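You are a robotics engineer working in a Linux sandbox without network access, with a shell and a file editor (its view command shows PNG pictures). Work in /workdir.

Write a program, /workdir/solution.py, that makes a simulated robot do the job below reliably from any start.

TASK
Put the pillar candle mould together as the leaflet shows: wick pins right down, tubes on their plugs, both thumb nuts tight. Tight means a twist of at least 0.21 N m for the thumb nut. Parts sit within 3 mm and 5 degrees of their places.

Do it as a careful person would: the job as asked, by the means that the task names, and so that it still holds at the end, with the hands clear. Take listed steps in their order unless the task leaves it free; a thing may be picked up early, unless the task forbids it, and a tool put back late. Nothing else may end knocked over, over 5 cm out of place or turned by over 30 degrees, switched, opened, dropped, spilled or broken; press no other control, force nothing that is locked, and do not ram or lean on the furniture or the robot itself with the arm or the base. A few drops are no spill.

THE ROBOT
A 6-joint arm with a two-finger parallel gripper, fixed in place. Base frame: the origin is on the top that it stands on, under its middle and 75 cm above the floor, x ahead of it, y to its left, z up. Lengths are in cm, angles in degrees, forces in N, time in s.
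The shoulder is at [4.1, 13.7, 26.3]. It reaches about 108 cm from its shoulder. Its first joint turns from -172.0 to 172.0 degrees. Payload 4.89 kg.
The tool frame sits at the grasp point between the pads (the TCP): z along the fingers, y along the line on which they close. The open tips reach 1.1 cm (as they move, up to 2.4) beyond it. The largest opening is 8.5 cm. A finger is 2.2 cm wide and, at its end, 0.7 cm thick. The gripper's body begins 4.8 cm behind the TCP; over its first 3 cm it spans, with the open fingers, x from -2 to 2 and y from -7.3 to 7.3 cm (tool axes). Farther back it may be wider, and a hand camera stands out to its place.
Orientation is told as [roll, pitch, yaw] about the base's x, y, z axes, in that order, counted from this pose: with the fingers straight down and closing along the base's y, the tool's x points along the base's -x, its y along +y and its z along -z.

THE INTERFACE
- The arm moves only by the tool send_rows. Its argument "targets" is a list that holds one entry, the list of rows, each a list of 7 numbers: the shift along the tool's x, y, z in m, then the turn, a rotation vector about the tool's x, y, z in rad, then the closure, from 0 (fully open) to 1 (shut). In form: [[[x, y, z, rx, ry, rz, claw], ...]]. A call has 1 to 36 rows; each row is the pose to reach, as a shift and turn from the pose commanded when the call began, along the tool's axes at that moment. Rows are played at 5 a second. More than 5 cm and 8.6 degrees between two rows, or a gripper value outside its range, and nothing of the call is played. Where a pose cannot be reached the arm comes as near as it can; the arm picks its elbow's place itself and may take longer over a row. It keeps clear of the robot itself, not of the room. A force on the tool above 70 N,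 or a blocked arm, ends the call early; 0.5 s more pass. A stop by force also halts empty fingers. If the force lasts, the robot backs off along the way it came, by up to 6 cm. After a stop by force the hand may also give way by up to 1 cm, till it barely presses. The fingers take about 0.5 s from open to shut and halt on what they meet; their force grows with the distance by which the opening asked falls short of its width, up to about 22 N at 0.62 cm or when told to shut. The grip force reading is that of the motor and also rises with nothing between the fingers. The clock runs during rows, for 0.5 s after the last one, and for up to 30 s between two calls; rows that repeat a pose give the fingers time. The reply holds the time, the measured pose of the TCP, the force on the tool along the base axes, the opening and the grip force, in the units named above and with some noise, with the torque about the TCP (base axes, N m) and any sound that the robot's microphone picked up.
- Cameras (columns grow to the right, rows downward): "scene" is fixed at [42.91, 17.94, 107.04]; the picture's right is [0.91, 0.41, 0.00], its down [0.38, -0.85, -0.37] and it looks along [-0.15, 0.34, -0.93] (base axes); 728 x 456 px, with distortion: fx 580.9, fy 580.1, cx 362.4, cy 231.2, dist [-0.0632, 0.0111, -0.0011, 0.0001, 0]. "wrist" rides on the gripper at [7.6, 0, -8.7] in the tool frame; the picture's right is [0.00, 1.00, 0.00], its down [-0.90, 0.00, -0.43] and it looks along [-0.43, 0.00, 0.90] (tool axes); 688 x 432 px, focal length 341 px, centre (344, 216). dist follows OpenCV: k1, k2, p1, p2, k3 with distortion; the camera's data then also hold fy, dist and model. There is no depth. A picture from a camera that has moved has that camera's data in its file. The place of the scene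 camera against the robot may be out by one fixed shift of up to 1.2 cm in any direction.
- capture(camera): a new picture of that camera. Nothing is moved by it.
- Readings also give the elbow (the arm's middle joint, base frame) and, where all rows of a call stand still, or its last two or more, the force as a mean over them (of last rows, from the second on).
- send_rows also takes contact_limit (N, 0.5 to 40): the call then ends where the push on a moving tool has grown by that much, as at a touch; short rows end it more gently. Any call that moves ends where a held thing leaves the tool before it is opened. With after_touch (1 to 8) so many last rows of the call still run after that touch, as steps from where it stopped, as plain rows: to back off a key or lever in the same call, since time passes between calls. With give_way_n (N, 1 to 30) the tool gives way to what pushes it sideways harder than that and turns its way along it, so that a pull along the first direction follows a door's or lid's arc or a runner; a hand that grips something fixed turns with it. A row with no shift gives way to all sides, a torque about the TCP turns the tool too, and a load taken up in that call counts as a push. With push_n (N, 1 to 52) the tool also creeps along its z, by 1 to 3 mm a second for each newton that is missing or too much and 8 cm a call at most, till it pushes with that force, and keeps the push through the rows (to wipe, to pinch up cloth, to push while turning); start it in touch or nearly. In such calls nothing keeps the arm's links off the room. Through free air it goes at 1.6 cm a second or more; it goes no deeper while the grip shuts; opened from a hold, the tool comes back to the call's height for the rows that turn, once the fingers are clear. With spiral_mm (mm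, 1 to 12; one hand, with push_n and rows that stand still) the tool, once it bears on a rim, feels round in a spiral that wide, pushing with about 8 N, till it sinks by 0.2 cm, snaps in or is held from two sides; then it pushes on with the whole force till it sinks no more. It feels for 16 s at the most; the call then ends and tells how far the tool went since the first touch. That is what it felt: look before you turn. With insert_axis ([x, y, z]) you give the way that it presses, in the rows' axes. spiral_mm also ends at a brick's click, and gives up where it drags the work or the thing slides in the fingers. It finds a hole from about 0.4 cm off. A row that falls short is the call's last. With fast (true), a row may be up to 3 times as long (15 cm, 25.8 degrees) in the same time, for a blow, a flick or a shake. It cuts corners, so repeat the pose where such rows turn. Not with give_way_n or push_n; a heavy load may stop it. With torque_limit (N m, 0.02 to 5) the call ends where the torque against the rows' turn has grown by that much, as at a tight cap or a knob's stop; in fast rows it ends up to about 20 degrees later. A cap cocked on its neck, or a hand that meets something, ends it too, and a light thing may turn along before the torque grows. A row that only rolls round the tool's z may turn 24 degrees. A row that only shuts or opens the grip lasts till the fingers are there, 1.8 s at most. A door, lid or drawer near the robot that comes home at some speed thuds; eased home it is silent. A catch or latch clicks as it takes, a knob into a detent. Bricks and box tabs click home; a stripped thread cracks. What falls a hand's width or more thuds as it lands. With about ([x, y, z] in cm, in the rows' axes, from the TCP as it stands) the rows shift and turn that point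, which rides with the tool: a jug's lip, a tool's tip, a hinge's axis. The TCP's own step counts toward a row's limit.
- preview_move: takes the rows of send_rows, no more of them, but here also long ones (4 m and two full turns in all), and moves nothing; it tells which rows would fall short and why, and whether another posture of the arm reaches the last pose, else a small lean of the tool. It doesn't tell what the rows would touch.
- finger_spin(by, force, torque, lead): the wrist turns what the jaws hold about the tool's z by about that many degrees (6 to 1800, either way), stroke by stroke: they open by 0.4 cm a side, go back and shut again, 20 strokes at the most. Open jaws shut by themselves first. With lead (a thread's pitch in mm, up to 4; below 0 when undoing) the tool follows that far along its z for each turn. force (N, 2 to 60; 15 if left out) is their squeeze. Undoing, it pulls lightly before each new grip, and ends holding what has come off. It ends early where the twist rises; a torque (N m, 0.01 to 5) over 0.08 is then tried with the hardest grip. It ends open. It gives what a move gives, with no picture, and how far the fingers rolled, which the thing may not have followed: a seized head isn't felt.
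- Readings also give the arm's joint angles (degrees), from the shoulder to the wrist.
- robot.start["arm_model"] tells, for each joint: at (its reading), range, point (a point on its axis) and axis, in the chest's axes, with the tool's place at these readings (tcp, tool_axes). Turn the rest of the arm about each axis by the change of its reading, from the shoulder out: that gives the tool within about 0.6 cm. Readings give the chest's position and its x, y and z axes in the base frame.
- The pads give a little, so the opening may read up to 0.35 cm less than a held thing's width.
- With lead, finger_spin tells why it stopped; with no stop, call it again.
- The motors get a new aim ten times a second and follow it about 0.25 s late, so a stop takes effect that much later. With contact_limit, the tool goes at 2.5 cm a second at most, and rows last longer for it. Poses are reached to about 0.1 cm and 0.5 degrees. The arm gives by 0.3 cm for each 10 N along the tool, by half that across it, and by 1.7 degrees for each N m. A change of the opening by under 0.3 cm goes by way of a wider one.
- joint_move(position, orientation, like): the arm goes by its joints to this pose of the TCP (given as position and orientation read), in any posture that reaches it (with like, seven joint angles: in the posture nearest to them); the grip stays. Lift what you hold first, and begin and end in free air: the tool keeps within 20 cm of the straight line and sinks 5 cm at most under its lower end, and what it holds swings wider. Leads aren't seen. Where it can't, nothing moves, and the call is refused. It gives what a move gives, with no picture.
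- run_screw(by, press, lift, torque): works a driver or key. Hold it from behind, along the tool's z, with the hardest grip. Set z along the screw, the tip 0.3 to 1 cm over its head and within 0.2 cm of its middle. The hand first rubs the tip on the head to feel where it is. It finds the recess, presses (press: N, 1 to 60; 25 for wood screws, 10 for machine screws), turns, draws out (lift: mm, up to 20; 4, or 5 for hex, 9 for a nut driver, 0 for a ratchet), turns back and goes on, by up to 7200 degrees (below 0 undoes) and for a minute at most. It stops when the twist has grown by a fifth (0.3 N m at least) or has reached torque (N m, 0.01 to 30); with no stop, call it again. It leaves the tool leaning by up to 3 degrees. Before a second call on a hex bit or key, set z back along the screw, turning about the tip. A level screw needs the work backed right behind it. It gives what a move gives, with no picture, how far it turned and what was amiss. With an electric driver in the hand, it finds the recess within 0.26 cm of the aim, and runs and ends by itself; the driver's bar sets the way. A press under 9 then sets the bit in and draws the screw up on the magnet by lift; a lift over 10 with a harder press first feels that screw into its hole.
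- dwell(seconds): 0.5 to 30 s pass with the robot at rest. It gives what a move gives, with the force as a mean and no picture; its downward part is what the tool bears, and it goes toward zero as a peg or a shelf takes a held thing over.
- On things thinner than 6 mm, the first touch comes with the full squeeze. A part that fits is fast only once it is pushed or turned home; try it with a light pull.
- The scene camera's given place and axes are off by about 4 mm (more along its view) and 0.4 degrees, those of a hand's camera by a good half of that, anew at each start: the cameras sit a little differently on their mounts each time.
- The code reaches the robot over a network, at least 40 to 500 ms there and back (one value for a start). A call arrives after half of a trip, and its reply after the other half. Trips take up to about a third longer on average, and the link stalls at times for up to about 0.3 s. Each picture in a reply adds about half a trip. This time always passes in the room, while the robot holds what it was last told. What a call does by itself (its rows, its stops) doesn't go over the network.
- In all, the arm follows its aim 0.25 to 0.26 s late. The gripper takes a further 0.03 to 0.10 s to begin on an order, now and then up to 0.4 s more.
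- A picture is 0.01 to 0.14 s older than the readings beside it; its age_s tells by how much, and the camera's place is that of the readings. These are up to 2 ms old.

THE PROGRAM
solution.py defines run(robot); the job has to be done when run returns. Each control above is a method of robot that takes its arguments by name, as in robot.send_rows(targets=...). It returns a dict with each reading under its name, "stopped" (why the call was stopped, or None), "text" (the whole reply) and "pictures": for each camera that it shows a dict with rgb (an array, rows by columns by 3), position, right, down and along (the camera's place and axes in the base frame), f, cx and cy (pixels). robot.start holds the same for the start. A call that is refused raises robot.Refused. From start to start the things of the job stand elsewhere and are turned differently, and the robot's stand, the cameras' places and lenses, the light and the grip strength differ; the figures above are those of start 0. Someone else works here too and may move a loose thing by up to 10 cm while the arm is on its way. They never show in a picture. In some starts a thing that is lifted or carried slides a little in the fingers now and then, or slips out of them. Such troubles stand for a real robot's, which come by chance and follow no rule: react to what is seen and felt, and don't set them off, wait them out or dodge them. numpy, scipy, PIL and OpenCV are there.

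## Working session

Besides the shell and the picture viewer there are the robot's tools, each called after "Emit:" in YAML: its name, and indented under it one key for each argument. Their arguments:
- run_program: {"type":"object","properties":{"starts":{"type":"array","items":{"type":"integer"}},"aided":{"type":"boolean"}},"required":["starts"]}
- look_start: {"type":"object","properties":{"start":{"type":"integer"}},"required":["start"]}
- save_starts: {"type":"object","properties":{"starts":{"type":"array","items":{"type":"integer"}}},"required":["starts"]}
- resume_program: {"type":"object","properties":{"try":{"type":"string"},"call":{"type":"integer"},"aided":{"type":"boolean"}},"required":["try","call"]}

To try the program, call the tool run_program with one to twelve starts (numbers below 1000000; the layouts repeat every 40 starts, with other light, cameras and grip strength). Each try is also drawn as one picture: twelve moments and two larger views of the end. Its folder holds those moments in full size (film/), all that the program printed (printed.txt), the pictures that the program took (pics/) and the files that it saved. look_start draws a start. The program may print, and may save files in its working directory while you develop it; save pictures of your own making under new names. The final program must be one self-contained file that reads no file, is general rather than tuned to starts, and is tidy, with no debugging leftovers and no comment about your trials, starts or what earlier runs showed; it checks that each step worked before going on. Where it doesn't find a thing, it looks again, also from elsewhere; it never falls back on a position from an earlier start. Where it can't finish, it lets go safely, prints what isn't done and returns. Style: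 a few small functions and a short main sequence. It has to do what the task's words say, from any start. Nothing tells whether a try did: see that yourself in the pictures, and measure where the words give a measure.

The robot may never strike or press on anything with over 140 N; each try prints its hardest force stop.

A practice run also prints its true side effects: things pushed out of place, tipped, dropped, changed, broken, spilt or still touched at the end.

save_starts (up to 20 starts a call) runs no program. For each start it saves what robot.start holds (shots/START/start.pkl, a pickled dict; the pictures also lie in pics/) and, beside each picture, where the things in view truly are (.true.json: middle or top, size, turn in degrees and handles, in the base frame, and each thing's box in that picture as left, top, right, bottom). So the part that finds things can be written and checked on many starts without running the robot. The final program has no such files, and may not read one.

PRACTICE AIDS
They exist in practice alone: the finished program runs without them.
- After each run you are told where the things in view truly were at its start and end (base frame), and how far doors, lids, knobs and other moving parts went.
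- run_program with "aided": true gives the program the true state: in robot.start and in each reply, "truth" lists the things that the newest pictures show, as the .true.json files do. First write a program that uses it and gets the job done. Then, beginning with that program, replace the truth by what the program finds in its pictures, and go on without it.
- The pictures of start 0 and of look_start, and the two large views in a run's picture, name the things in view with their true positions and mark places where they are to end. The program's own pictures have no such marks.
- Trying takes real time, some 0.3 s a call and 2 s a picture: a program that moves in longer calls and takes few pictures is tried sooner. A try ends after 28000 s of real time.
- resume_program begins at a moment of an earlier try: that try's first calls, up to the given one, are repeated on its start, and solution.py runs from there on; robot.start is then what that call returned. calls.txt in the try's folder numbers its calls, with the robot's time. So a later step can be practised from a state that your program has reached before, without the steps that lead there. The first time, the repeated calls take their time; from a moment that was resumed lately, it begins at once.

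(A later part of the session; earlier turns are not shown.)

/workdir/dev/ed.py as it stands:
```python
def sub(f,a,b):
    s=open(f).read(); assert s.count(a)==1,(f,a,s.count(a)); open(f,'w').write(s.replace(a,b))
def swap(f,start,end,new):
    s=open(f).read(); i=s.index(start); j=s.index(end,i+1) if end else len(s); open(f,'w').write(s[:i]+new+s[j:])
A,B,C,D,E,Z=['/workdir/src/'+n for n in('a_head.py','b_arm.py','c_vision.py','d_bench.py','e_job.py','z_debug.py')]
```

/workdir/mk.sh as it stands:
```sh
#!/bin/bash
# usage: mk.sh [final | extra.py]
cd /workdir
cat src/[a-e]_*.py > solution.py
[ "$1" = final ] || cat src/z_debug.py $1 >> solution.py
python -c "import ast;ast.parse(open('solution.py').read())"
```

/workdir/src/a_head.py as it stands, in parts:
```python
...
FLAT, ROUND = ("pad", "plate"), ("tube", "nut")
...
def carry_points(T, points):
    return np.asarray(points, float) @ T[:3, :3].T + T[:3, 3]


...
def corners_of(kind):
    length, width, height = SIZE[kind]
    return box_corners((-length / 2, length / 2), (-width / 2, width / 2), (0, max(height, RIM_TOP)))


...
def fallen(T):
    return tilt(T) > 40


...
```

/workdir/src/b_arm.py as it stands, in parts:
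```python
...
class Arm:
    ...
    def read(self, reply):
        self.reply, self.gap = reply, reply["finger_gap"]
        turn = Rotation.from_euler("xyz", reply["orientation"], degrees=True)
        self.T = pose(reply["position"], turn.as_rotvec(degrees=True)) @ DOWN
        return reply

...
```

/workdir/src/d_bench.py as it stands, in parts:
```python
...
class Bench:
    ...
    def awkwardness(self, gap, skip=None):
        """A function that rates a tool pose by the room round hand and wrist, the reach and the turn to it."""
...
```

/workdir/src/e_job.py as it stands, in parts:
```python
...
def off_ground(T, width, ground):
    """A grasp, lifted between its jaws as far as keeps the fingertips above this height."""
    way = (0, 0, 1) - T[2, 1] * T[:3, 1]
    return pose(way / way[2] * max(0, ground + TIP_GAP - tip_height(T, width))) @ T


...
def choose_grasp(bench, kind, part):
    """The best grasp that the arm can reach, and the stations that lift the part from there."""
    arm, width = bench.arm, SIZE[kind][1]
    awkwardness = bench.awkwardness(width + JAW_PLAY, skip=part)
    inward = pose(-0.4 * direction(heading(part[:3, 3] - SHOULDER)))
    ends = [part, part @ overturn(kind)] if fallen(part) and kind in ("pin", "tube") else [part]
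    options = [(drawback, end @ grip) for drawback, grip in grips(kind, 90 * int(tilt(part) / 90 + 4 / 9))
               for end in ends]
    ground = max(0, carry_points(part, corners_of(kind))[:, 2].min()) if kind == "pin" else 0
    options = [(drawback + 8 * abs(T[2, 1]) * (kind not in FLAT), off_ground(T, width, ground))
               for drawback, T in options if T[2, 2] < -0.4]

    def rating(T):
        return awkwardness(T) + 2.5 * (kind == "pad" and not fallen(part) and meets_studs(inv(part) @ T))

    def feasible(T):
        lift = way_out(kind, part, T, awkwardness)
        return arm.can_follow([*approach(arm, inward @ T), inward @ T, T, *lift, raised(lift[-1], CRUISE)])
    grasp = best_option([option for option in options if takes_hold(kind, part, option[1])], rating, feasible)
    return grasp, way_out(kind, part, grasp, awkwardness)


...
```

```bash
cd /workdir && python - <<'E'
exec(open('dev/ed.py').read())
swap(E,'    ground = max(0, carry_points(part','    def rating(T):\n        return awkwardness(T) + 2.5','''    heights = carry_points(part, corners_of(kind))[:, 2].clip(0)
    grounds = np.arange(heights.min(), heights.max(), 0.6) if kind == "pin" and fallen(part) else [0]
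    options = [(drawback + ground + 8 * abs(T[2, 1]) * (kind not in FLAT), off_ground(T, width, ground))
               for drawback, T in options if T[2, 2] < -0.4 for ground in grounds]

''')
E
for d in runs/029_* runs/03[2347]_*; do grep -B6 "!! TROUBLE" $d/log.txt | grep -A6 "left the tool\|gap 0.0" | grep -v can_follow | awk -v d=$(basename $d) '/left the tool/ && /#/ {p=$2" "$4$5$6} /TRUE/ {t=t" "$2$3$4$5"t"$9} /TROUBLE/ {print d, p, t, substr($0,12,50); t=""; p=""}' ; done | cut -c1-230; grep -h "!! TROUBLE" runs/029_*/log.txt runs/03[2347]_*/log.txt | cut -c1-70 | sed 's/row [0-9]*.*//' | sort | uniq -c
```

```text
029_start13   in pick the nut is not in the fingers
029_start22   in pick the tube is not in the fingers
029_start22 follow<insert<fit_part [19.92,-59.06,23.24]  tube[17.6,-71.4,2.1]t90 in insert the arm did not get there (stopped in ro
029_start22   tube[17.6,-71.4,2.0]t90 tube[17.3,-71.4,2.0]t90 in see_in_hand the tube is not in the fingers
029_start9 follow<insert<fit_part [30.95,-36.12,15.93]  pad[34.1,-31.2,1.5]t19 rest[25.9,-17.7,0.6]t0 in insert the arm did not get there (stopped in ro
032_start30 feel<insert<fit_part [27.65,-26.93,11.04]  pad[27.0,-26.1,8.4]t29 in see_in_hand the pad is not in the fingers
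032_start30 follow<pick<fetch [51.11,11.4,5.16]  pad[27.7,-25.8,8.4]t29 pad[50.8,11.2,0.7]t0 in pick the arm did not get there (stopped in row 
032_start30 follow<insert<fit_part [41.16,-4.9,16.54]  pad[42.8,-4.2,0.7]t0 in insert the arm did not get there (stopped in ro
033_start17 follow<insert<fit_part [26.03,-52.39,23.24]  tube[19.3,-61.5,3.8]t0 in insert the arm did not get there (stopped in ro
033_start7 follow<insert<fit_part [25.25,-61.15,23.24]  tube[24.2,-74.8,2.1]t90 in insert the arm did not get there (stopped in ro
034_start47 follow<pick<fetch [35.22,-16.09,5.57]  plate[24.8,-15.5,1.9]t0 in pick the arm did not get there (stopped in row 
034_start61   in pick the pin is not in the fingers
034_start61   pin[38.0,77.1,2.8]t90 block[37.6,76.7,1.3]t0 in pick the pin is not in the fingers
034_start61   in pick the pin is not in the fingers
034_start61   in pick the pin is not in the fingers
034_start7 follow<insert<fit_part [23.62,-52.63,27.12]  pin[30.5,-64.3,0.2]t90 nut[34.0,-66.5,0.9]t0 in insert the arm did not get there (stopped in ro
034_start7 follow<lay_down<fetch [16.65,-73.31,27.77]  pin[30.4,-64.4,3.2]t90 pin[23.7,-68.5,0.2]t90 in lay_down the arm did not get there (stopped in 
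034_start76 follow<insert<fit_part [27.52,-54.02,26.77]  pin[21.0,-61.2,0.2]t90 in insert the arm did not get there (stopped in ro
034_start76   pin[20.9,-61.3,0.2]t90 pin[21.0,-61.4,0.2]t90 in see_in_hand the pin is not in the fingers
034_start76 follow<insert<fit_part [32.93,-50.24,17.53]  nut[39.3,-60.3,0.9]t180 in insert the arm did not get there (stopped in ro
034_start76 follow<lay_down<fetch [38.2,-61.27,18.71]  nut[42.3,-63.8,0.9]t0 in lay_down the arm did not get there (stopped in 
034_start76 follow<insert<fit_part [34.85,-61.7,17.55]  nut[42.4,-63.9,0.9]t0 in insert the arm did not get there (stopped in ro
037_start48 follow<insert<fit_part [-7.88,36.04,16.86]  plate[-14.9,31.7,0.7]t0 in insert the arm did not get there (stopped in ro
037_start50   in pick the tube is not in the fingers
037_start51   in pick the nut is not in the fingers
037_start52 follow<insert<fit_part [19.02,51.38,26.71]  pin[23.1,57.4,3.6]t77 in insert the arm did not get there (stopped in ro
037_start61   in pick the nut is not in the fingers
     11 !! TROUBLE in insert the arm did not get there (stopped in 
      6 !! TROUBLE in insert the nut does not go down
      3 !! TROUBLE in insert the pad does not go down
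      1 !! TROUBLE in insert the place is out of reach
      2 !! TROUBLE in lay_down the arm did not get there (stopped in 
      2 !! TROUBLE in lay_down the place is out of reach
      2 !! TROUBLE in locate the arm did not get there (out of reach)
      2 !! TROUBLE in pick the arm did not get there (stopped in 
      4 !! TROUBLE in pick the fingers met something on the way to the pin
      3 !! TROUBLE in pick the nut is not in the fingers
      2 !! TROUBLE in pick the pad slid in the fingers
      4 !! TROUBLE in pick the pin is not in the fingers
      5 !! TROUBLE in pick the pin slid in the fingers
      2 !! TROUBLE in pick the tube is not in the fingers
      1 !! TROUBLE in pick the tube slid in the fingers
      1 !! TROUBLE in see_in_hand the pad is not in the fingers
      1 !! TROUBLE in see_in_hand the pin is not in the fingers
      1 !! TROUBLE in see_in_hand the tube is not in the fingers
```

```bash
cd /workdir && ./mk.sh
```

```text
(no output)
```

Emit:
run_program:
  starts: [55,56,57,58,59,62,63,65,66,67,68,69]
  aided: true

```text
start 55: the program ran to its end; ended at 918 s after 345 calls; force stops 0; side effects: none; picture: runs/040_start55/film.png
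truly, at the start (base frame, cm): red sealing pad middle [25.1, -29.5, 1.9], turned -7.0 degrees; blue pouring plate middle [30.1, -15.6, 1.6], turned -7.0 degrees; wick pin middle [14.0, -81.1, 6.1], turned -73.0 degrees; mould tube middle [16.3, -69.7, 3.8], turned 16.0 degrees; wick pin middle [18.8, -79.7, 6.1], turned -73.0 degrees; mould tube middle [31.1, -64.2, 3.8], turned 180.0 degrees; wick pin middle [23.5, -78.2, 6.1], turned -73.0 degrees; mould tube middle [38.9, -74.6, 3.8], turned -68.0 degrees; thumb nut middle [33.2, -39.6, 0.9], turned 94.0 degrees; thumb nut middle [37.7, -62.5, 0.9], turned -124.0 degrees; plate rest middle [25.7, -24.8, 0.6], turned -97.0 degrees; mould base middle [22.8, -49.6, 6.2], turned -90.0 degrees; leaflet middle [53.2, -49.6, 13.3], turned -90.0 degrees
truly, at the end (base frame, cm): red sealing pad middle [22.9, -49.3, 2.9], turned -90.0 degrees; blue pouring plate middle [22.9, -49.4, 10.9], turned 90.0 degrees; wick pin middle [22.8, -55.3, 6.1], turned -74.0 degrees; mould tube middle [22.8, -49.2, 6.5], turned 31.0 degrees; wick pin middle [22.6, -49.4, 6.1], turned -75.0 degrees; mould tube middle [22.7, -43.1, 6.6], turned -180.0 degrees; wick pin middle [23.0, -43.3, 6.1], turned -30.0 degrees; mould tube middle [22.9, -55.5, 6.5], turned -52.0 degrees; thumb nut middle [22.8, -39.1, 11.6], turned 88.0 degrees; thumb nut middle [22.9, -59.5, 11.6], turned 170.0 degrees; mould base middle [22.8, -49.3, 6.2], turned -90.0 degrees; plate rest middle [25.6, -24.8, 0.6], turned -97.0 degrees; leaflet middle [53.2, -49.6, 13.3], turned -90.0 degrees
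The mould is together and both thumb nuts are tight.

start 56: the program ran to its end; ended at 1110 s after 413 calls; force stops 0; side effects: none; picture: runs/040_start56/film.png
truly, at the start (base frame, cm): red sealing pad middle [32.0, -20.1, 1.9], turned -3.0 degrees; blue pouring plate middle [27.4, -8.5, 1.9], turned 11.0 degrees; wick pin middle [21.4, -77.1, 6.1], turned -78.0 degrees; mould tube middle [21.1, -59.6, 3.8], turned 148.0 degrees; wick pin middle [26.3, -76.1, 6.1], turned -78.0 degrees; mould tube middle [31.8, -61.9, 3.8], turned -91.0 degrees; wick pin middle [31.2, -75.1, 6.1], turned -78.0 degrees; mould tube middle [45.6, -66.5, 3.8], turned 79.0 degrees; thumb nut middle [39.6, -35.7, 0.9], turned -40.0 degrees; thumb nut middle [35.5, -51.2, 0.9], turned -88.0 degrees; mould base middle [27.8, -39.6, 6.2], turned -90.0 degrees; pin block middle [26.4, -76.0, 1.3], turned -78.0 degrees
truly, at the end (base frame, cm): red sealing pad middle [27.8, -39.4, 2.9], turned -90.0 degrees; blue pouring plate middle [27.8, -39.5, 10.9], turned 90.0 degrees; wick pin middle [27.6, -45.8, 6.1], turned -75.0 degrees; mould tube middle [27.8, -33.1, 6.5], turned 143.0 degrees; wick pin middle [27.6, -39.6, 6.1], turned -64.0 degrees; mould tube middle [27.8, -39.4, 6.5], turned -105.0 degrees; wick pin middle [27.7, -33.0, 6.1], turned -149.0 degrees; mould tube middle [27.7, -45.6, 6.5], turned 74.0 degrees; thumb nut middle [27.8, -29.2, 11.6], turned -87.0 degrees; thumb nut middle [27.8, -49.6, 11.6], turned -148.0 degrees; mould base middle [27.8, -39.4, 6.2], turned -90.0 degrees; plate rest middle [28.3, -13.2, 0.6], turned -79.0 degrees; leaflet middle [57.8, -37.1, 13.3], turned -89.0 degrees
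Trying again: the arm did not get there (stopped in row 9: the held thing left the tool; the commanded pose is now the measured one).
Trying again: the arm did not get there (stopped in row 15: the held thing left the tool; the commanded pose is now the measured one).
Trying again: the tube slid in the fingers.
The mould is together and both thumb nuts are tight.
!! TROUBLE in insert the arm did not get there (stopped in row 9: the held thing left the tool; the commanded pose is now the measured one)
!! TROUBLE in insert the arm did not get there (stopped in row 15: the held thing left the tool; the commanded pose is now the measured one)
!! TROUBLE in pick the tube slid in the fingers

start 57: the program ran to its end; ended at 1067 s after 399 calls; force stops 0; side effects: none; picture: runs/040_start57/film.png
truly, at the start (base frame, cm): red sealing pad middle [25.2, -27.8, 1.9], turned 26.0 degrees; blue pouring plate middle [40.0, -9.8, 0.7], turned 144.0 degrees; wick pin middle [25.7, -86.9, 6.1], turned -52.0 degrees; mould tube middle [11.7, -74.2, 3.8], turned -124.0 degrees; wick pin middle [29.6, -83.8, 6.1], turned -52.0 degrees; mould tube middle [29.4, -69.8, 3.8], turned 129.0 degrees; wick pin middle [33.6, -80.7, 6.1], turned -52.0 degrees; mould tube middle [51.3, -77.3, 3.8], turned 57.0 degrees; thumb nut middle [40.9, -59.6, 0.9], turned 81.0 degrees; thumb nut middle [43.6, -73.7, 0.9], turned 169.0 degrees; mould base middle [27.8, -49.6, 6.2], turned -90.0 degrees; plate rest middle [21.4, -23.1, 0.6], turned -73.0 degrees
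truly, at the end (base frame, cm): red sealing pad middle [27.7, -49.3, 2.9], turned -90.0 degrees; blue pouring plate middle [27.7, -49.3, 10.9], turned 90.0 degrees; wick pin middle [27.6, -55.7, 6.1], turned -44.0 degrees; mould tube middle [27.7, -55.5, 6.5], turned -165.0 degrees; wick pin middle [27.5, -49.4, 6.1], turned -34.0 degrees; mould tube middle [27.8, -43.1, 6.6], turned 129.0 degrees; wick pin middle [27.9, -43.3, 6.1], turned -150.0 degrees; mould tube middle [27.8, -49.3, 6.5], turned 74.0 degrees; thumb nut middle [27.7, -39.1, 11.7], turned 83.0 degrees; thumb nut middle [27.7, -59.5, 11.6], turned 94.0 degrees; mould base middle [27.7, -49.3, 6.2], turned -90.0 degrees; plate rest middle [21.3, -23.0, 0.6], turned -73.0 degrees; leaflet middle [57.9, -48.3, 13.3], turned -91.0 degrees
Trying again: the arm did not get there (stopped in row 8: the held thing left the tool; the commanded pose is now the measured one).
The mould is together and both thumb nuts are tight.
!! TROUBLE in insert the arm did not get there (stopped in row 8: the held thing left the tool; the commanded pose is now the measured one)

start 58: the program ran to its end; ended at 1099 s after 401 calls; force stops 0; side effects: none; picture: runs/040_start58/film.png
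truly, at the start (base frame, cm): red sealing pad middle [20.0, 24.1, 1.9], turned 98.0 degrees; blue pouring plate middle [5.0, 23.9, 1.3], turned -43.0 degrees; wick pin middle [82.1, 10.8, 6.1], turned 28.0 degrees; mould tube middle [69.0, 14.0, 3.8], turned -99.0 degrees; wick pin middle [79.8, 15.2, 6.1], turned 28.0 degrees; mould tube middle [62.3, 16.9, 3.8], turned -5.0 degrees; wick pin middle [77.5, 19.6, 6.1], turned 28.0 degrees; mould tube middle [65.9, 33.7, 3.8], turned 128.0 degrees; thumb nut middle [57.7, 40.6, 0.9], turned 92.0 degrees; thumb nut middle [64.6, 41.2, 0.9], turned 85.0 degrees; leaflet middle [44.6, 58.2, 13.3], turned 0.0 degrees; mould base middle [44.6, 27.8, 6.2], turned 0.0 degrees
truly, at the end (base frame, cm): red sealing pad middle [44.4, 27.7, 2.9], turned -179.0 degrees; blue pouring plate middle [44.5, 27.8, 10.9], turned 1.0 degrees; wick pin middle [50.9, 27.8, 6.1], turned 45.0 degrees; mould tube middle [50.6, 27.8, 6.5], turned -79.0 degrees; wick pin middle [38.5, 27.7, 6.1], turned 76.0 degrees; mould tube middle [38.2, 27.6, 6.5], turned -2.0 degrees; wick pin middle [44.6, 27.5, 6.1], turned 31.0 degrees; mould tube middle [44.5, 27.8, 6.5], turned 144.0 degrees; thumb nut middle [34.2, 27.6, 11.6], turned 50.0 degrees; thumb nut middle [54.6, 27.8, 11.6], turned 35.0 degrees; mould base middle [44.4, 27.7, 6.2], turned 0.0 degrees; leaflet middle [44.6, 58.2, 13.3], turned 0.0 degrees; plate rest middle [15.4, 23.4, 0.6], turned 8.0 degrees
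Trying again: the tube slid in the fingers.
The mould is together and both thumb nuts are tight.
!! TROUBLE in pick the tube slid in the fingers

start 59: the program ran to its end; ended at 919 s after 323 calls; force stops 0; side effects: none; picture: runs/040_start59/film.png
truly, at the start (base frame, cm): red sealing pad middle [11.4, -46.4, 0.7], turned 112.0 degrees; blue pouring plate middle [40.2, -7.4, 1.8], turned -141.0 degrees; wick pin middle [28.0, -75.9, 6.1], turned -108.0 degrees; mould tube middle [17.0, -65.5, 3.8], turned -122.0 degrees; wick pin middle [32.7, -77.5, 6.1], turned -108.0 degrees; mould tube middle [27.3, -60.0, 3.8], turned -23.0 degrees; wick pin middle [37.5, -79.0, 6.1], turned -108.0 degrees; mould tube middle [46.7, -66.8, 3.8], turned 79.0 degrees; thumb nut middle [41.3, -42.4, 0.9], turned -120.0 degrees; thumb nut middle [36.3, -36.2, 0.9], turned -179.0 degrees; mould base middle [27.8, -39.6, 6.2], turned -90.0 degrees; plate rest middle [30.8, -14.3, 0.6], turned -90.0 degrees
truly, at the end (base frame, cm): red sealing pad middle [27.8, -39.4, 2.9], turned 90.0 degrees; blue pouring plate middle [27.8, -39.4, 10.9], turned -90.0 degrees; wick pin middle [27.4, -33.2, 6.1], turned -149.0 degrees; mould tube middle [27.8, -39.4, 6.5], turned -107.0 degrees; wick pin middle [27.6, -39.2, 6.1], turned -105.0 degrees; mould tube middle [27.7, -33.2, 6.6], turned -22.0 degrees; wick pin middle [27.6, -45.8, 6.1], turned -104.0 degrees; mould tube middle [27.8, -45.6, 6.5], turned 98.0 degrees; thumb nut middle [27.8, -49.6, 11.6], turned -175.0 degrees; thumb nut middle [27.7, -29.2, 11.6], turned 172.0 degrees; mould base middle [27.7, -39.4, 6.2], turned -90.0 degrees; plate rest middle [30.8, -14.4, 0.6], turned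 -90.0 degrees; leaflet middle [58.2, -39.6, 13.3], turned -90.0 degrees
The mould is together and both thumb nuts are tight.

start 62: the program ran to its end; ended at 1046 s after 411 calls; force stops 0; side effects: none; picture: runs/040_start62/film.png
truly, at the start (base frame, cm): red sealing pad middle [18.4, -26.7, 1.9], turned 19.0 degrees; blue pouring plate middle [22.5, -12.4, 1.9], turned -11.0 degrees; wick pin middle [25.2, -83.3, 6.1], turned -100.0 degrees; mould tube middle [16.7, -72.0, 3.8], turned 55.0 degrees; wick pin middle [30.2, -84.1, 6.1], turned -100.0 degrees; mould tube middle [30.5, -69.0, 3.8], turned -130.0 degrees; wick pin middle [35.1, -85.0, 6.1], turned -100.0 degrees; mould tube middle [40.4, -74.6, 3.8], turned 168.0 degrees; thumb nut middle [36.4, -46.7, 0.9], turned 74.0 degrees; thumb nut middle [35.8, -53.8, 0.9], turned -58.0 degrees
truly, at the end (base frame, cm): red sealing pad middle [22.8, -49.4, 2.9], turned -90.0 degrees; blue pouring plate middle [22.9, -49.6, 10.9], turned -90.0 degrees; wick pin middle [22.7, -43.5, 6.1], turned -150.0 degrees; mould tube middle [22.8, -49.4, 6.5], turned 44.0 degrees; wick pin middle [22.6, -49.5, 6.1], turned -105.0 degrees; mould tube middle [22.9, -43.2, 6.5], turned -131.0 degrees; wick pin middle [22.8, -55.5, 6.1], turned -106.0 degrees; mould tube middle [22.8, -55.7, 6.5], turned 153.0 degrees; thumb nut middle [22.8, -59.7, 11.6], turned 12.0 degrees; thumb nut middle [22.8, -39.3, 11.6], turned -82.0 degrees; mould base middle [22.8, -49.5, 6.2], turned -90.0 degrees; plate rest middle [16.8, -22.2, 0.6], turned -71.0 degrees; leaflet middle [53.2, -49.6, 13.3], turned -90.0 degrees
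Trying again: the arm did not get there (stopped in row 8: the held thing left the tool; the commanded pose is now the measured one).
The mould is together and both thumb nuts are tight.
!! TROUBLE in insert the arm did not get there (stopped in row 8: the held thing left the tool; the commanded pose is now the measured one)

start 63: the program ran to its end; ended at 1055 s after 377 calls; force stops 0; side effects: none; picture: runs/040_start63/film.png
truly, at the start (base frame, cm): red sealing pad middle [19.7, -26.8, 1.9], turned 0.0 degrees; blue pouring plate middle [32.4, -9.6, 0.7], turned -1.0 degrees; wick pin middle [9.2, -89.2, 6.1], turned -64.0 degrees; mould tube middle [6.6, -67.5, 3.8], turned -161.0 degrees; wick pin middle [13.7, -87.0, 6.1], turned -64.0 degrees; mould tube middle [13.5, -76.7, 3.8], turned 105.0 degrees; wick pin middle [18.2, -84.9, 6.1], turned -64.0 degrees; thumb nut middle [37.0, -48.0, 0.9], turned -78.0 degrees; thumb nut middle [37.1, -65.4, 0.9], turned 163.0 degrees; leaflet middle [52.0, -50.2, 13.3], turned -91.0 degrees; plate rest middle [19.7, -22.1, 0.6], turned -90.0 degrees; mould base middle [22.8, -49.6, 6.2], turned -90.0 degrees
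truly, at the end (base frame, cm): red sealing pad middle [22.7, -49.5, 2.9], turned -90.0 degrees; blue pouring plate middle [22.8, -49.4, 10.9], turned 90.0 degrees; wick pin middle [22.7, -55.7, 6.1], turned -60.0 degrees; mould tube middle [22.8, -43.3, 6.5], turned -162.0 degrees; wick pin middle [22.5, -49.5, 6.1], turned -60.0 degrees; mould tube middle [22.8, -49.4, 6.5], turned 120.0 degrees; wick pin middle [22.7, -43.0, 6.1], turned -15.0 degrees; mould tube middle [22.8, -55.7, 6.5], turned -83.0 degrees; thumb nut middle [22.8, -39.3, 11.6], turned -97.0 degrees; thumb nut middle [22.7, -59.7, 11.6], turned 101.0 degrees; mould base middle [22.8, -49.5, 6.2], turned -90.0 degrees; leaflet middle [52.0, -50.2, 13.3], turned -91.0 degrees; plate rest middle [19.7, -22.6, 0.6], turned -90.0 degrees
Trying again: the arm did not get there (stopped in row 8: the held thing left the tool; the commanded pose is now the measured one).
The mould is together and both thumb nuts are tight.
!! TROUBLE in insert the arm did not get there (stopped in row 8: the held thing left the tool; the commanded pose is now the measured one)

start 65: the program ran to its end; ended at 941 s after 356 calls; force stops 0; side effects: none; picture: runs/040_start65/film.png
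truly, at the start (base frame, cm): red sealing pad middle [26.1, -19.7, 1.9], turned -5.0 degrees; blue pouring plate middle [35.5, -1.7, 1.3], turned -129.0 degrees; wick pin middle [9.2, -76.3, 6.1], turned -76.0 degrees; mould tube middle [17.8, -58.9, 3.8], turned -37.0 degrees; wick pin middle [14.0, -75.1, 6.1], turned -76.0 degrees; mould tube middle [31.6, -70.1, 3.8], turned 178.0 degrees; wick pin middle [18.9, -73.9, 6.1], turned -76.0 degrees; mould tube middle [37.3, -63.5, 3.8], turned -61.0 degrees; thumb nut middle [32.0, -36.5, 0.9], turned -93.0 degrees; thumb nut middle [37.7, -52.2, 0.9], turned -139.0 degrees; leaflet middle [53.2, -39.6, 13.3], turned -90.0 degrees; mould base middle [22.8, -39.6, 6.2], turned -90.0 degrees; plate rest middle [26.6, -15.0, 0.6], turned -95.0 degrees
truly, at the end (base frame, cm): red sealing pad middle [22.8, -39.3, 2.9], turned -90.0 degrees; blue pouring plate middle [22.7, -39.3, 10.9], turned -90.0 degrees; wick pin middle [22.8, -45.2, 6.1], turned -75.0 degrees; mould tube middle [22.8, -33.1, 6.5], turned -37.0 degrees; wick pin middle [22.8, -39.5, 6.1], turned -75.0 degrees; mould tube middle [22.8, -45.5, 6.5], turned -165.0 degrees; wick pin middle [22.8, -32.8, 6.1], turned -150.0 degrees; mould tube middle [22.7, -39.2, 6.5], turned -61.0 degrees; thumb nut middle [22.8, -29.1, 11.6], turned -136.0 degrees; thumb nut middle [22.8, -49.5, 11.6], turned 164.0 degrees; mould base middle [22.8, -39.3, 6.2], turned -90.0 degrees; plate rest middle [26.5, -15.1, 0.6], turned -95.0 degrees; leaflet middle [53.2, -39.6, 13.3], turned -90.0 degrees
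The mould is together and both thumb nuts are tight.

start 66: the program ran to its end; ended at 1047 s after 345 calls; force stops 0; side effects: none; picture: runs/040_start66/film.png
truly, at the start (base frame, cm): red sealing pad middle [32.6, -18.2, 1.9], turned -176.0 degrees; blue pouring plate middle [44.9, -5.4, 0.7], turned 160.0 degrees; wick pin middle [23.9, -70.1, 6.1], turned -88.0 degrees; mould tube middle [10.3, -46.8, 3.8], turned -28.0 degrees; wick pin middle [28.9, -70.0, 6.1], turned -88.0 degrees; mould tube middle [22.7, -61.5, 3.8], turned -174.0 degrees; wick pin middle [33.9, -69.8, 6.1], turned -88.0 degrees; mould tube middle [42.6, -62.9, 3.8], turned 175.0 degrees; thumb nut middle [39.2, -37.5, 0.9], turned -92.0 degrees; thumb nut middle [38.2, -56.0, 0.9], turned 110.0 degrees; pin block middle [29.0, -69.9, 1.3], turned -88.0 degrees; mould base middle [27.8, -44.6, 6.2], turned -90.0 degrees
truly, at the end (base frame, cm): red sealing pad middle [27.7, -44.3, 2.9], turned 90.0 degrees; blue pouring plate middle [27.8, -44.3, 10.9], turned 89.0 degrees; wick pin middle [27.6, -44.5, 6.1], turned -90.0 degrees; mould tube middle [27.8, -38.1, 6.6], turned -29.0 degrees; wick pin middle [27.7, -37.9, 6.1], turned -150.0 degrees; mould tube middle [27.6, -44.3, 6.5], turned 155.0 degrees; wick pin middle [27.8, -50.3, 6.1], turned -90.0 degrees; mould tube middle [27.6, -50.5, 6.5], turned 160.0 degrees; thumb nut middle [27.8, -34.1, 11.7], turned -150.0 degrees; thumb nut middle [27.6, -54.5, 11.6], turned 28.0 degrees; mould base middle [27.7, -44.3, 6.2], turned -90.0 degrees; plate rest middle [31.1, -19.0, 0.6], turned -79.0 degrees; leaflet middle [58.2, -44.6, 13.3], turned -90.0 degrees; pin block middle [29.2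, -69.8, 1.3], turned -88.0 degrees
The mould is together and both thumb nuts are tight.

start 67: the program ran to its end; ended at 972 s after 335 calls; force stops 0; side effects: none; picture: runs/040_start67/film.png
truly, at the start (base frame, cm): red sealing pad middle [18.9, -26.4, 1.9], turned -12.0 degrees; blue pouring plate middle [28.8, -13.0, 1.4], turned 179.0 degrees; wick pin middle [11.9, -86.6, 6.1], turned -86.0 degrees; mould tube middle [11.4, -63.9, 3.8], turned -36.0 degrees; wick pin middle [16.9, -86.2, 6.1], turned -86.0 degrees; mould tube middle [31.0, -68.7, 3.8], turned -142.0 degrees; wick pin middle [21.8, -85.9, 6.1], turned -86.0 degrees; mould tube middle [40.7, -78.3, 3.8], turned -10.0 degrees; thumb nut middle [32.6, -54.3, 0.9], turned -130.0 degrees; thumb nut middle [36.8, -61.4, 0.9], turned -29.0 degrees; leaflet middle [50.7, -47.9, 13.3], turned -91.0 degrees; mould base middle [22.8, -49.6, 6.2], turned -90.0 degrees; plate rest middle [19.9, -21.8, 0.6], turned -102.0 degrees
truly, at the end (base frame, cm): red sealing pad middle [22.8, -49.4, 2.9], turned -90.0 degrees; blue pouring plate middle [22.9, -49.5, 10.9], turned 90.0 degrees; wick pin middle [23.0, -55.6, 6.1], turned -80.0 degrees; mould tube middle [22.8, -43.2, 6.6], turned -37.0 degrees; wick pin middle [22.6, -49.5, 6.1], turned -90.0 degrees; mould tube middle [22.8, -49.4, 6.5], turned -172.0 degrees; wick pin middle [22.7, -43.4, 6.1], turned -30.0 degrees; mould tube middle [22.7, -55.6, 6.5], turned -39.0 degrees; thumb nut middle [22.8, -39.2, 11.7], turned -178.0 degrees; thumb nut middle [22.8, -59.6, 11.6], turned -103.0 degrees; mould base middle [22.8, -49.4, 6.2], turned -90.0 degrees; leaflet middle [50.7, -47.9, 13.3], turned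 -91.0 degrees; plate rest middle [19.9, -21.8, 0.6], turned -102.0 degrees
The mould is together and both thumb nuts are tight.

start 68: the program ran to its end; ended at 915 s after 343 calls; force stops 0; side effects: none; picture: runs/040_start68/film.png
truly, at the start (base frame, cm): red sealing pad middle [14.1, -29.7, 1.9], turned -6.0 degrees; blue pouring plate middle [27.6, -11.2, 1.4], turned 45.0 degrees; wick pin middle [19.9, -84.4, 6.1], turned -113.0 degrees; mould tube middle [11.2, -61.1, 3.8], turned 3.0 degrees; wick pin middle [24.5, -86.4, 6.1], turned -113.0 degrees; mould tube middle [24.1, -67.1, 3.8], turned -93.0 degrees; wick pin middle [29.1, -88.3, 6.1], turned -113.0 degrees; mould tube middle [38.4, -74.6, 3.8], turned 53.0 degrees; thumb nut middle [33.1, -61.3, 0.9], turned 121.0 degrees; thumb nut middle [28.9, -74.6, 0.9], turned 2.0 degrees; mould base middle [22.8, -49.6, 6.2], turned -90.0 degrees; plate rest middle [14.6, -25.0, 0.6], turned -96.0 degrees; leaflet middle [53.5, -48.1, 13.3], turned -90.0 degrees
truly, at the end (base frame, cm): red sealing pad middle [23.0, -49.5, 2.9], turned -90.0 degrees; blue pouring plate middle [23.0, -49.4, 10.9], turned 90.0 degrees; wick pin middle [22.8, -43.1, 6.1], turned -165.0 degrees; mould tube middle [22.9, -43.3, 6.5], turned 4.0 degrees; wick pin middle [22.8, -49.3, 6.1], turned -119.0 degrees; mould tube middle [23.0, -49.5, 6.5], turned -92.0 degrees; wick pin middle [22.9, -55.7, 6.1], turned -120.0 degrees; mould tube middle [23.0, -55.7, 6.5], turned 68.0 degrees; thumb nut middle [22.9, -39.3, 11.6], turned 99.0 degrees; thumb nut middle [22.9, -59.7, 11.6], turned -56.0 degrees; mould base middle [22.9, -49.5, 6.2], turned -90.0 degrees; plate rest middle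 [14.6, -25.0, 0.6], turned -96.0 degrees; leaflet middle [53.5, -48.1, 13.3], turned -90.0 degrees
The mould is together and both thumb nuts are tight.

start 69: the program ran to its end; ended at 985 s after 341 calls; force stops 0; side effects: none; picture: runs/040_start69/film.png
truly, at the start (base frame, cm): red sealing pad middle [24.2, -27.5, 1.9], turned -10.0 degrees; blue pouring plate middle [30.7, -12.1, 1.0], turned 81.0 degrees; wick pin middle [16.3, -88.2, 6.1], turned -62.0 degrees; mould tube middle [11.0, -59.8, 3.8], turned -68.0 degrees; wick pin middle [20.7, -85.9, 6.1], turned -62.0 degrees; mould tube middle [24.7, -67.0, 3.8], turned 87.0 degrees; wick pin middle [25.2, -83.5, 6.1], turned -62.0 degrees; mould tube middle [36.1, -75.4, 3.8], turned -32.0 degrees; thumb nut middle [35.4, -52.7, 0.9], turned 9.0 degrees; thumb nut middle [39.2, -66.3, 0.9], turned 135.0 degrees
truly, at the end (base frame, cm): red sealing pad middle [22.8, -49.5, 2.9], turned -90.0 degrees; blue pouring plate middle [22.9, -49.4, 10.9], turned 90.0 degrees; wick pin middle [22.8, -55.6, 6.1], turned -61.0 degrees; mould tube middle [22.8, -43.3, 6.5], turned -69.0 degrees; wick pin middle [22.8, -49.7, 6.1], turned -61.0 degrees; mould tube middle [22.8, -49.4, 6.5], turned 87.0 degrees; wick pin middle [22.8, -43.4, 6.1], turned -15.0 degrees; mould tube middle [22.8, -55.7, 6.5], turned -17.0 degrees; thumb nut middle [22.9, -39.2, 11.6], turned -31.0 degrees; thumb nut middle [22.8, -59.6, 11.6], turned 79.0 degrees; mould base middle [22.8, -49.4, 6.2], turned -90.0 degrees; plate rest middle [25.0, -22.9, 0.6], turned -100.0 degrees; leaflet middle [53.2, -49.6, 13.3], turned -90.0 degrees
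The mould is together and both thumb nuts are tight.
```

```bash
cd /workdir && ls && cat mk.sh && (./sm 040 | head -120)
```

```text
dev
lg
mk.sh
pics
runs
shots
sm
solution.py
src
start0
v.png
v1.png
#!/bin/bash
# usage: mk.sh [final | extra.py]
cd /workdir
cat src/[a-e]_*.py > solution.py
[ "$1" = final ] || cat src/z_debug.py $1 >> solution.py
python -c "import ast;ast.parse(open('solution.py').read())"
== 040_start55:  0.64 pad; 0.00 BAD pin #67 -0.04 pressed -0.04 0.03 BAD pin #94 -0.07 pressed -0.07 0.02 BAD pin #122 -0.07 pressed -0.07 0.00 tube; -0.00 tube; 0.03 tube; -0.02 plate; -0.11 nut; -0.06 nut; s1000 s900 s1000 s930 s284T nut; s230T nut; s0T nut; s16T BAD nut #338 0.02 pressed 0.02
== 040_start56:  0.58 pad; 0.00 BAD pin #67 -0.05 pressed -0.05 -0.03 BAD pin #94 -0.05 pressed -0.05 -0.02 BAD pin #119 -0.07 pressed -0.07 SLID tube [ 0.13 -0.06 -0.12] t1 #138 feel -0.03 tube; SLID tube [-0.1 0.07 -0.4 ] t1 #163 follow 0.00 tube; !! TROUBLE in insert the arm did not get there (stopped in row 9: the held thing left the tool) !! TROUBLE in insert the arm did not get there (stopped in row 15: the held thing left the tool) SLID tube [-0.17 0.1 -3.1 ] t1 #226 follow inhand tube [-0.04 0. -9.07][ 0. 0.27 -0. ] d3.17 #227 !! TROUBLE in pick the tube slid in the fingers -0.07 -0.03 tube; 0.02 plate; -0.13 nut; -0.02 nut; s990 s940 s1000 s930 s274T nut; s274T nut; s1T nut; s11T BAD nut #406 0.01 pressed 0.01
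== 040_start57: SLID pad [-0.07 0.04 -0.25] t0 #33 follow 8.52 8.62 0.34 pad; -0.02 BAD pin #82 -0.03 pressed -0.03 -0.01 BAD pin #108 -0.04 pressed -0.04 0.05 BAD pin #136 -0.07 pressed -0.07 0.02 tube; !! TROUBLE in insert the arm did not get there (stopped in row 8: the held thing left the tool) SLID tube [-0.02 0.08 -0.29] t0 #197 follow 0.02 tube; 0.10 laid tube #230 SLID tube [ 1.22 -0.02 -0.3 ] t180 #238 shut_on 0.05 tube; SLID plate [ 0.01 -0.08 -0.58] t0 #266 follow inhand plate [ 0. 0.01 -2.82][-0.91 0. -0.11] d0.60 #267 -0.06 plate; -0.05 BAD nut #300 0.03 pressed 0.03 -0.21 nut; s990 s900 s1000 s930 s274T nut; s215T BAD nut #368 0.03 pressed 0.03 s16T nut; s1T BAD nut #392 0.02 pressed 0.02
== 040_start58:  8.48 8.68 8.64 8.59 0.64 pad; -0.01 BAD pin #100 -0.05 pressed -0.05 -0.01 BAD pin #125 -0.03 pressed -0.03 -0.03 BAD pin #154 -0.06 pressed -0.06 0.02 tube; 0.01 tube; SLID tube [-0.39 0.01 -2.92] t3 #216 follow inhand tube [-0.07 0.02 -9.22][-0. -0.17 -0. ] d3.31 #217 !! TROUBLE in pick the tube slid in the fingers -0.31 0.08 tube; 0.04 plate; 0.94 0.94 0.08 nut; -0.03 nut; s1000 s930 s1000 s930 s274T nut; s234T nut; s0T nut; s27T nut;
== 040_start59:  0.02 pad; 0.00 BAD pin #67 -0.04 pressed -0.04 -0.02 BAD pin #94 -0.04 pressed -0.04 -0.01 BAD pin #121 -0.04 pressed -0.04 0.03 tube; -0.01 tube; -0.01 tube; 0.07 plate; -0.03 nut; 0.02 nut; s990 s900 s1000 s930 s274T nut; s219it turns too hard, or the strokes slip, at about 0.26 N m s38T nut; s22T nut; s38T nut;
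== 040_start62:  8.45 0.47 pad; 0.03 BAD pin #85 -0.07 pressed -0.07 -0.01 BAD pin #112 -0.04 pressed -0.04 0.03 BAD pin #140 -0.07 pressed -0.07 -0.00 tube; SLID tube [-0.03 -0.05 -0.49] t1 #181 follow inhand tube [-0.01 -0.02 -6.54][ 0. -0.02 0. ] d0.44 #182 0.45 0.03 tube; -0.00 tube; !! TROUBLE in insert the arm did not get there (stopped in row 8: the held thing left the tool) -0.08 plate; -0.12 BAD nut #309 -0.00 pressed -0.00 -0.09 nut; s1000 s930 s1000 s930 s294T nut; s192T BAD nut #383 0.03 pressed 0.03 s11T nut; s2T BAD nut #404 0.02 pressed 0.02
== 040_start63: !! TROUBLE in insert the arm did not get there (stopped in row 8: the held thing left the tool) 0.55 pad; 0.02 BAD pin #92 -0.06 pressed -0.06 0.01 BAD pin #119 -0.05 pressed -0.05 -0.03 BAD pin #145 -0.07 pressed -0.07 0.00 tube; -0.01 tube; 0.01 tube; 0.42 0.01 plate; -0.01 BAD nut #294 0.02 pressed 0.02 -0.10 nut; s1000 s930 s1000 s930 s293T nut; s207T nut; s2T nut; s2T nut;
== 040_start65:  0.55 pad; -0.32 BAD pin #69 -0.06 pressed -0.06 -0.01 BAD pin #95 -0.07 pressed -0.07 0.03 BAD pin #122 -0.06 pressed -0.06 0.00 BAD tube #149 -0.05 pressed -0.05 0.02 tube; SLID tube [ 0.03 -0.07 -0.31] t0 #189 follow -0.01 tube; -0.06 plate; -0.06 BAD nut #259 0.02 pressed 0.02 -0.23 nut; s1000 s900 s1000 s930 s260T nut; s219it turns too hard, or the strokes slip, at about 0.26 N m s17T BAD nut #328 0.02 pressed 0.02 s37T nut; s18T BAD nut #349 0.02 pressed 0.02
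== 040_start66:  0.48 pad; -0.01 BAD pin #70 -0.07 pressed -0.07 -0.10 BAD pin #96 -0.03 pressed -0.03 -0.14 BAD pin #124 -0.05 pressed -0.05 0.02 tube; -0.01 tube; 0.02 tube; -0.03 plate; -0.08 BAD nut #244 0.03 pressed 0.03 -0.15 nut; s990 s900 s1000 s930 s306T BAD nut #304 0.01 pressed 0.01 s284T BAD nut #316 0.02 pressed 0.02 s1T nut; s1T BAD nut #338 0.04 pressed 0.04
== 040_start67:  0.45 pad; -0.01 BAD pin #69 -0.07 pressed -0.07 -0.02 BAD pin #95 -0.05 pressed -0.05 -0.01 BAD pin #123 -0.06 pressed -0.06 0.00 tube; -0.02 tube; 0.05 tube; -0.03 plate; 0.02 nut; -0.10 nut; s1000 s930 s1000 s930 s284T nut; s247T nut; s0T nut; s15T nut;
== 040_start68:  0.43 pad; 0.02 BAD pin #71 -0.06 pressed -0.06 0.00 BAD pin #98 -0.04 pressed -0.04 0.01 BAD pin #123 -0.07 pressed -0.07 0.03 tube; 0.02 tube; 0.03 tube; -0.01 plate; -0.03 nut; 0.78 -0.13 nut; s1000 s930 s1000 s930 s284T nut; s204T BAD nut #315 0.02 pressed 0.02 s0T nut; s2T BAD nut #336 0.03 pressed 0.03
== 040_start69:  0.38 pad; -0.13 BAD pin #70 -0.06 pressed -0.06 -0.01 BAD pin #97 -0.08 pressed -0.08 -0.01 BAD pin #124 -0.05 pressed -0.05 0.11 tube; 0.11 tube; 0.02 tube; -0.00 plate; -0.03 nut; -0.02 nut; s1000 s930 s1000 s930 s294T nut; s181it turns too hard, or the strokes slip, at about 0.25 N m s17T nut; s36T nut; s2T nut;
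```

```bash
cd /workdir && cat dev/t12.py && python dev/t12.py 040
```

```text
import pickle,glob,sys,numpy as np,collections
R=collections.defaultdict(list)
for d in sorted(glob.glob('/workdir/runs/'+sys.argv[1]+'*')):
    V=pickle.load(open(d+'/views.pkl','rb'))
    for v in V[-6:]:
        T=v['truth']; nuts=[np.array(t['centre'][:2]) for t in T if t['name']=='nut' and t['centre'][2]>11]
        b=[t for t in T if t['name']=='base']
        if len(nuts)<2 or not b: continue
        u=nuts[0]-nuts[1]; u/=np.linalg.norm(u); c=(np.array(b[0]['centre'][:2])+nuts[0]+nuts[1])/3
        for t in T:
            if t['name'] in('pin','tube','pad','plate'):
                o=min(np.linalg.norm(np.array(t['centre'][:2])-c-u*x) for x in(-6.2,0,6.2)); R[t['name'],t['tilt']].append(o)
for k in sorted(R): print(k,len(R[k]),np.mean(R[k]).round(3),np.std(R[k]).round(3),np.max(R[k]).round(2))
('pad', 0) 72 0.046 0.045 0.12
('pin', 0) 18 0.011 0.016 0.04
('pin', 2) 1 0.1 0.0 0.1
('pin', 3) 197 0.237 0.037 0.32
('plate', 0) 72 0.094 0.04 0.17
('tube', 0) 210 0.067 0.049 0.14
('tube', 180) 6 0.073 0.04 0.1
```

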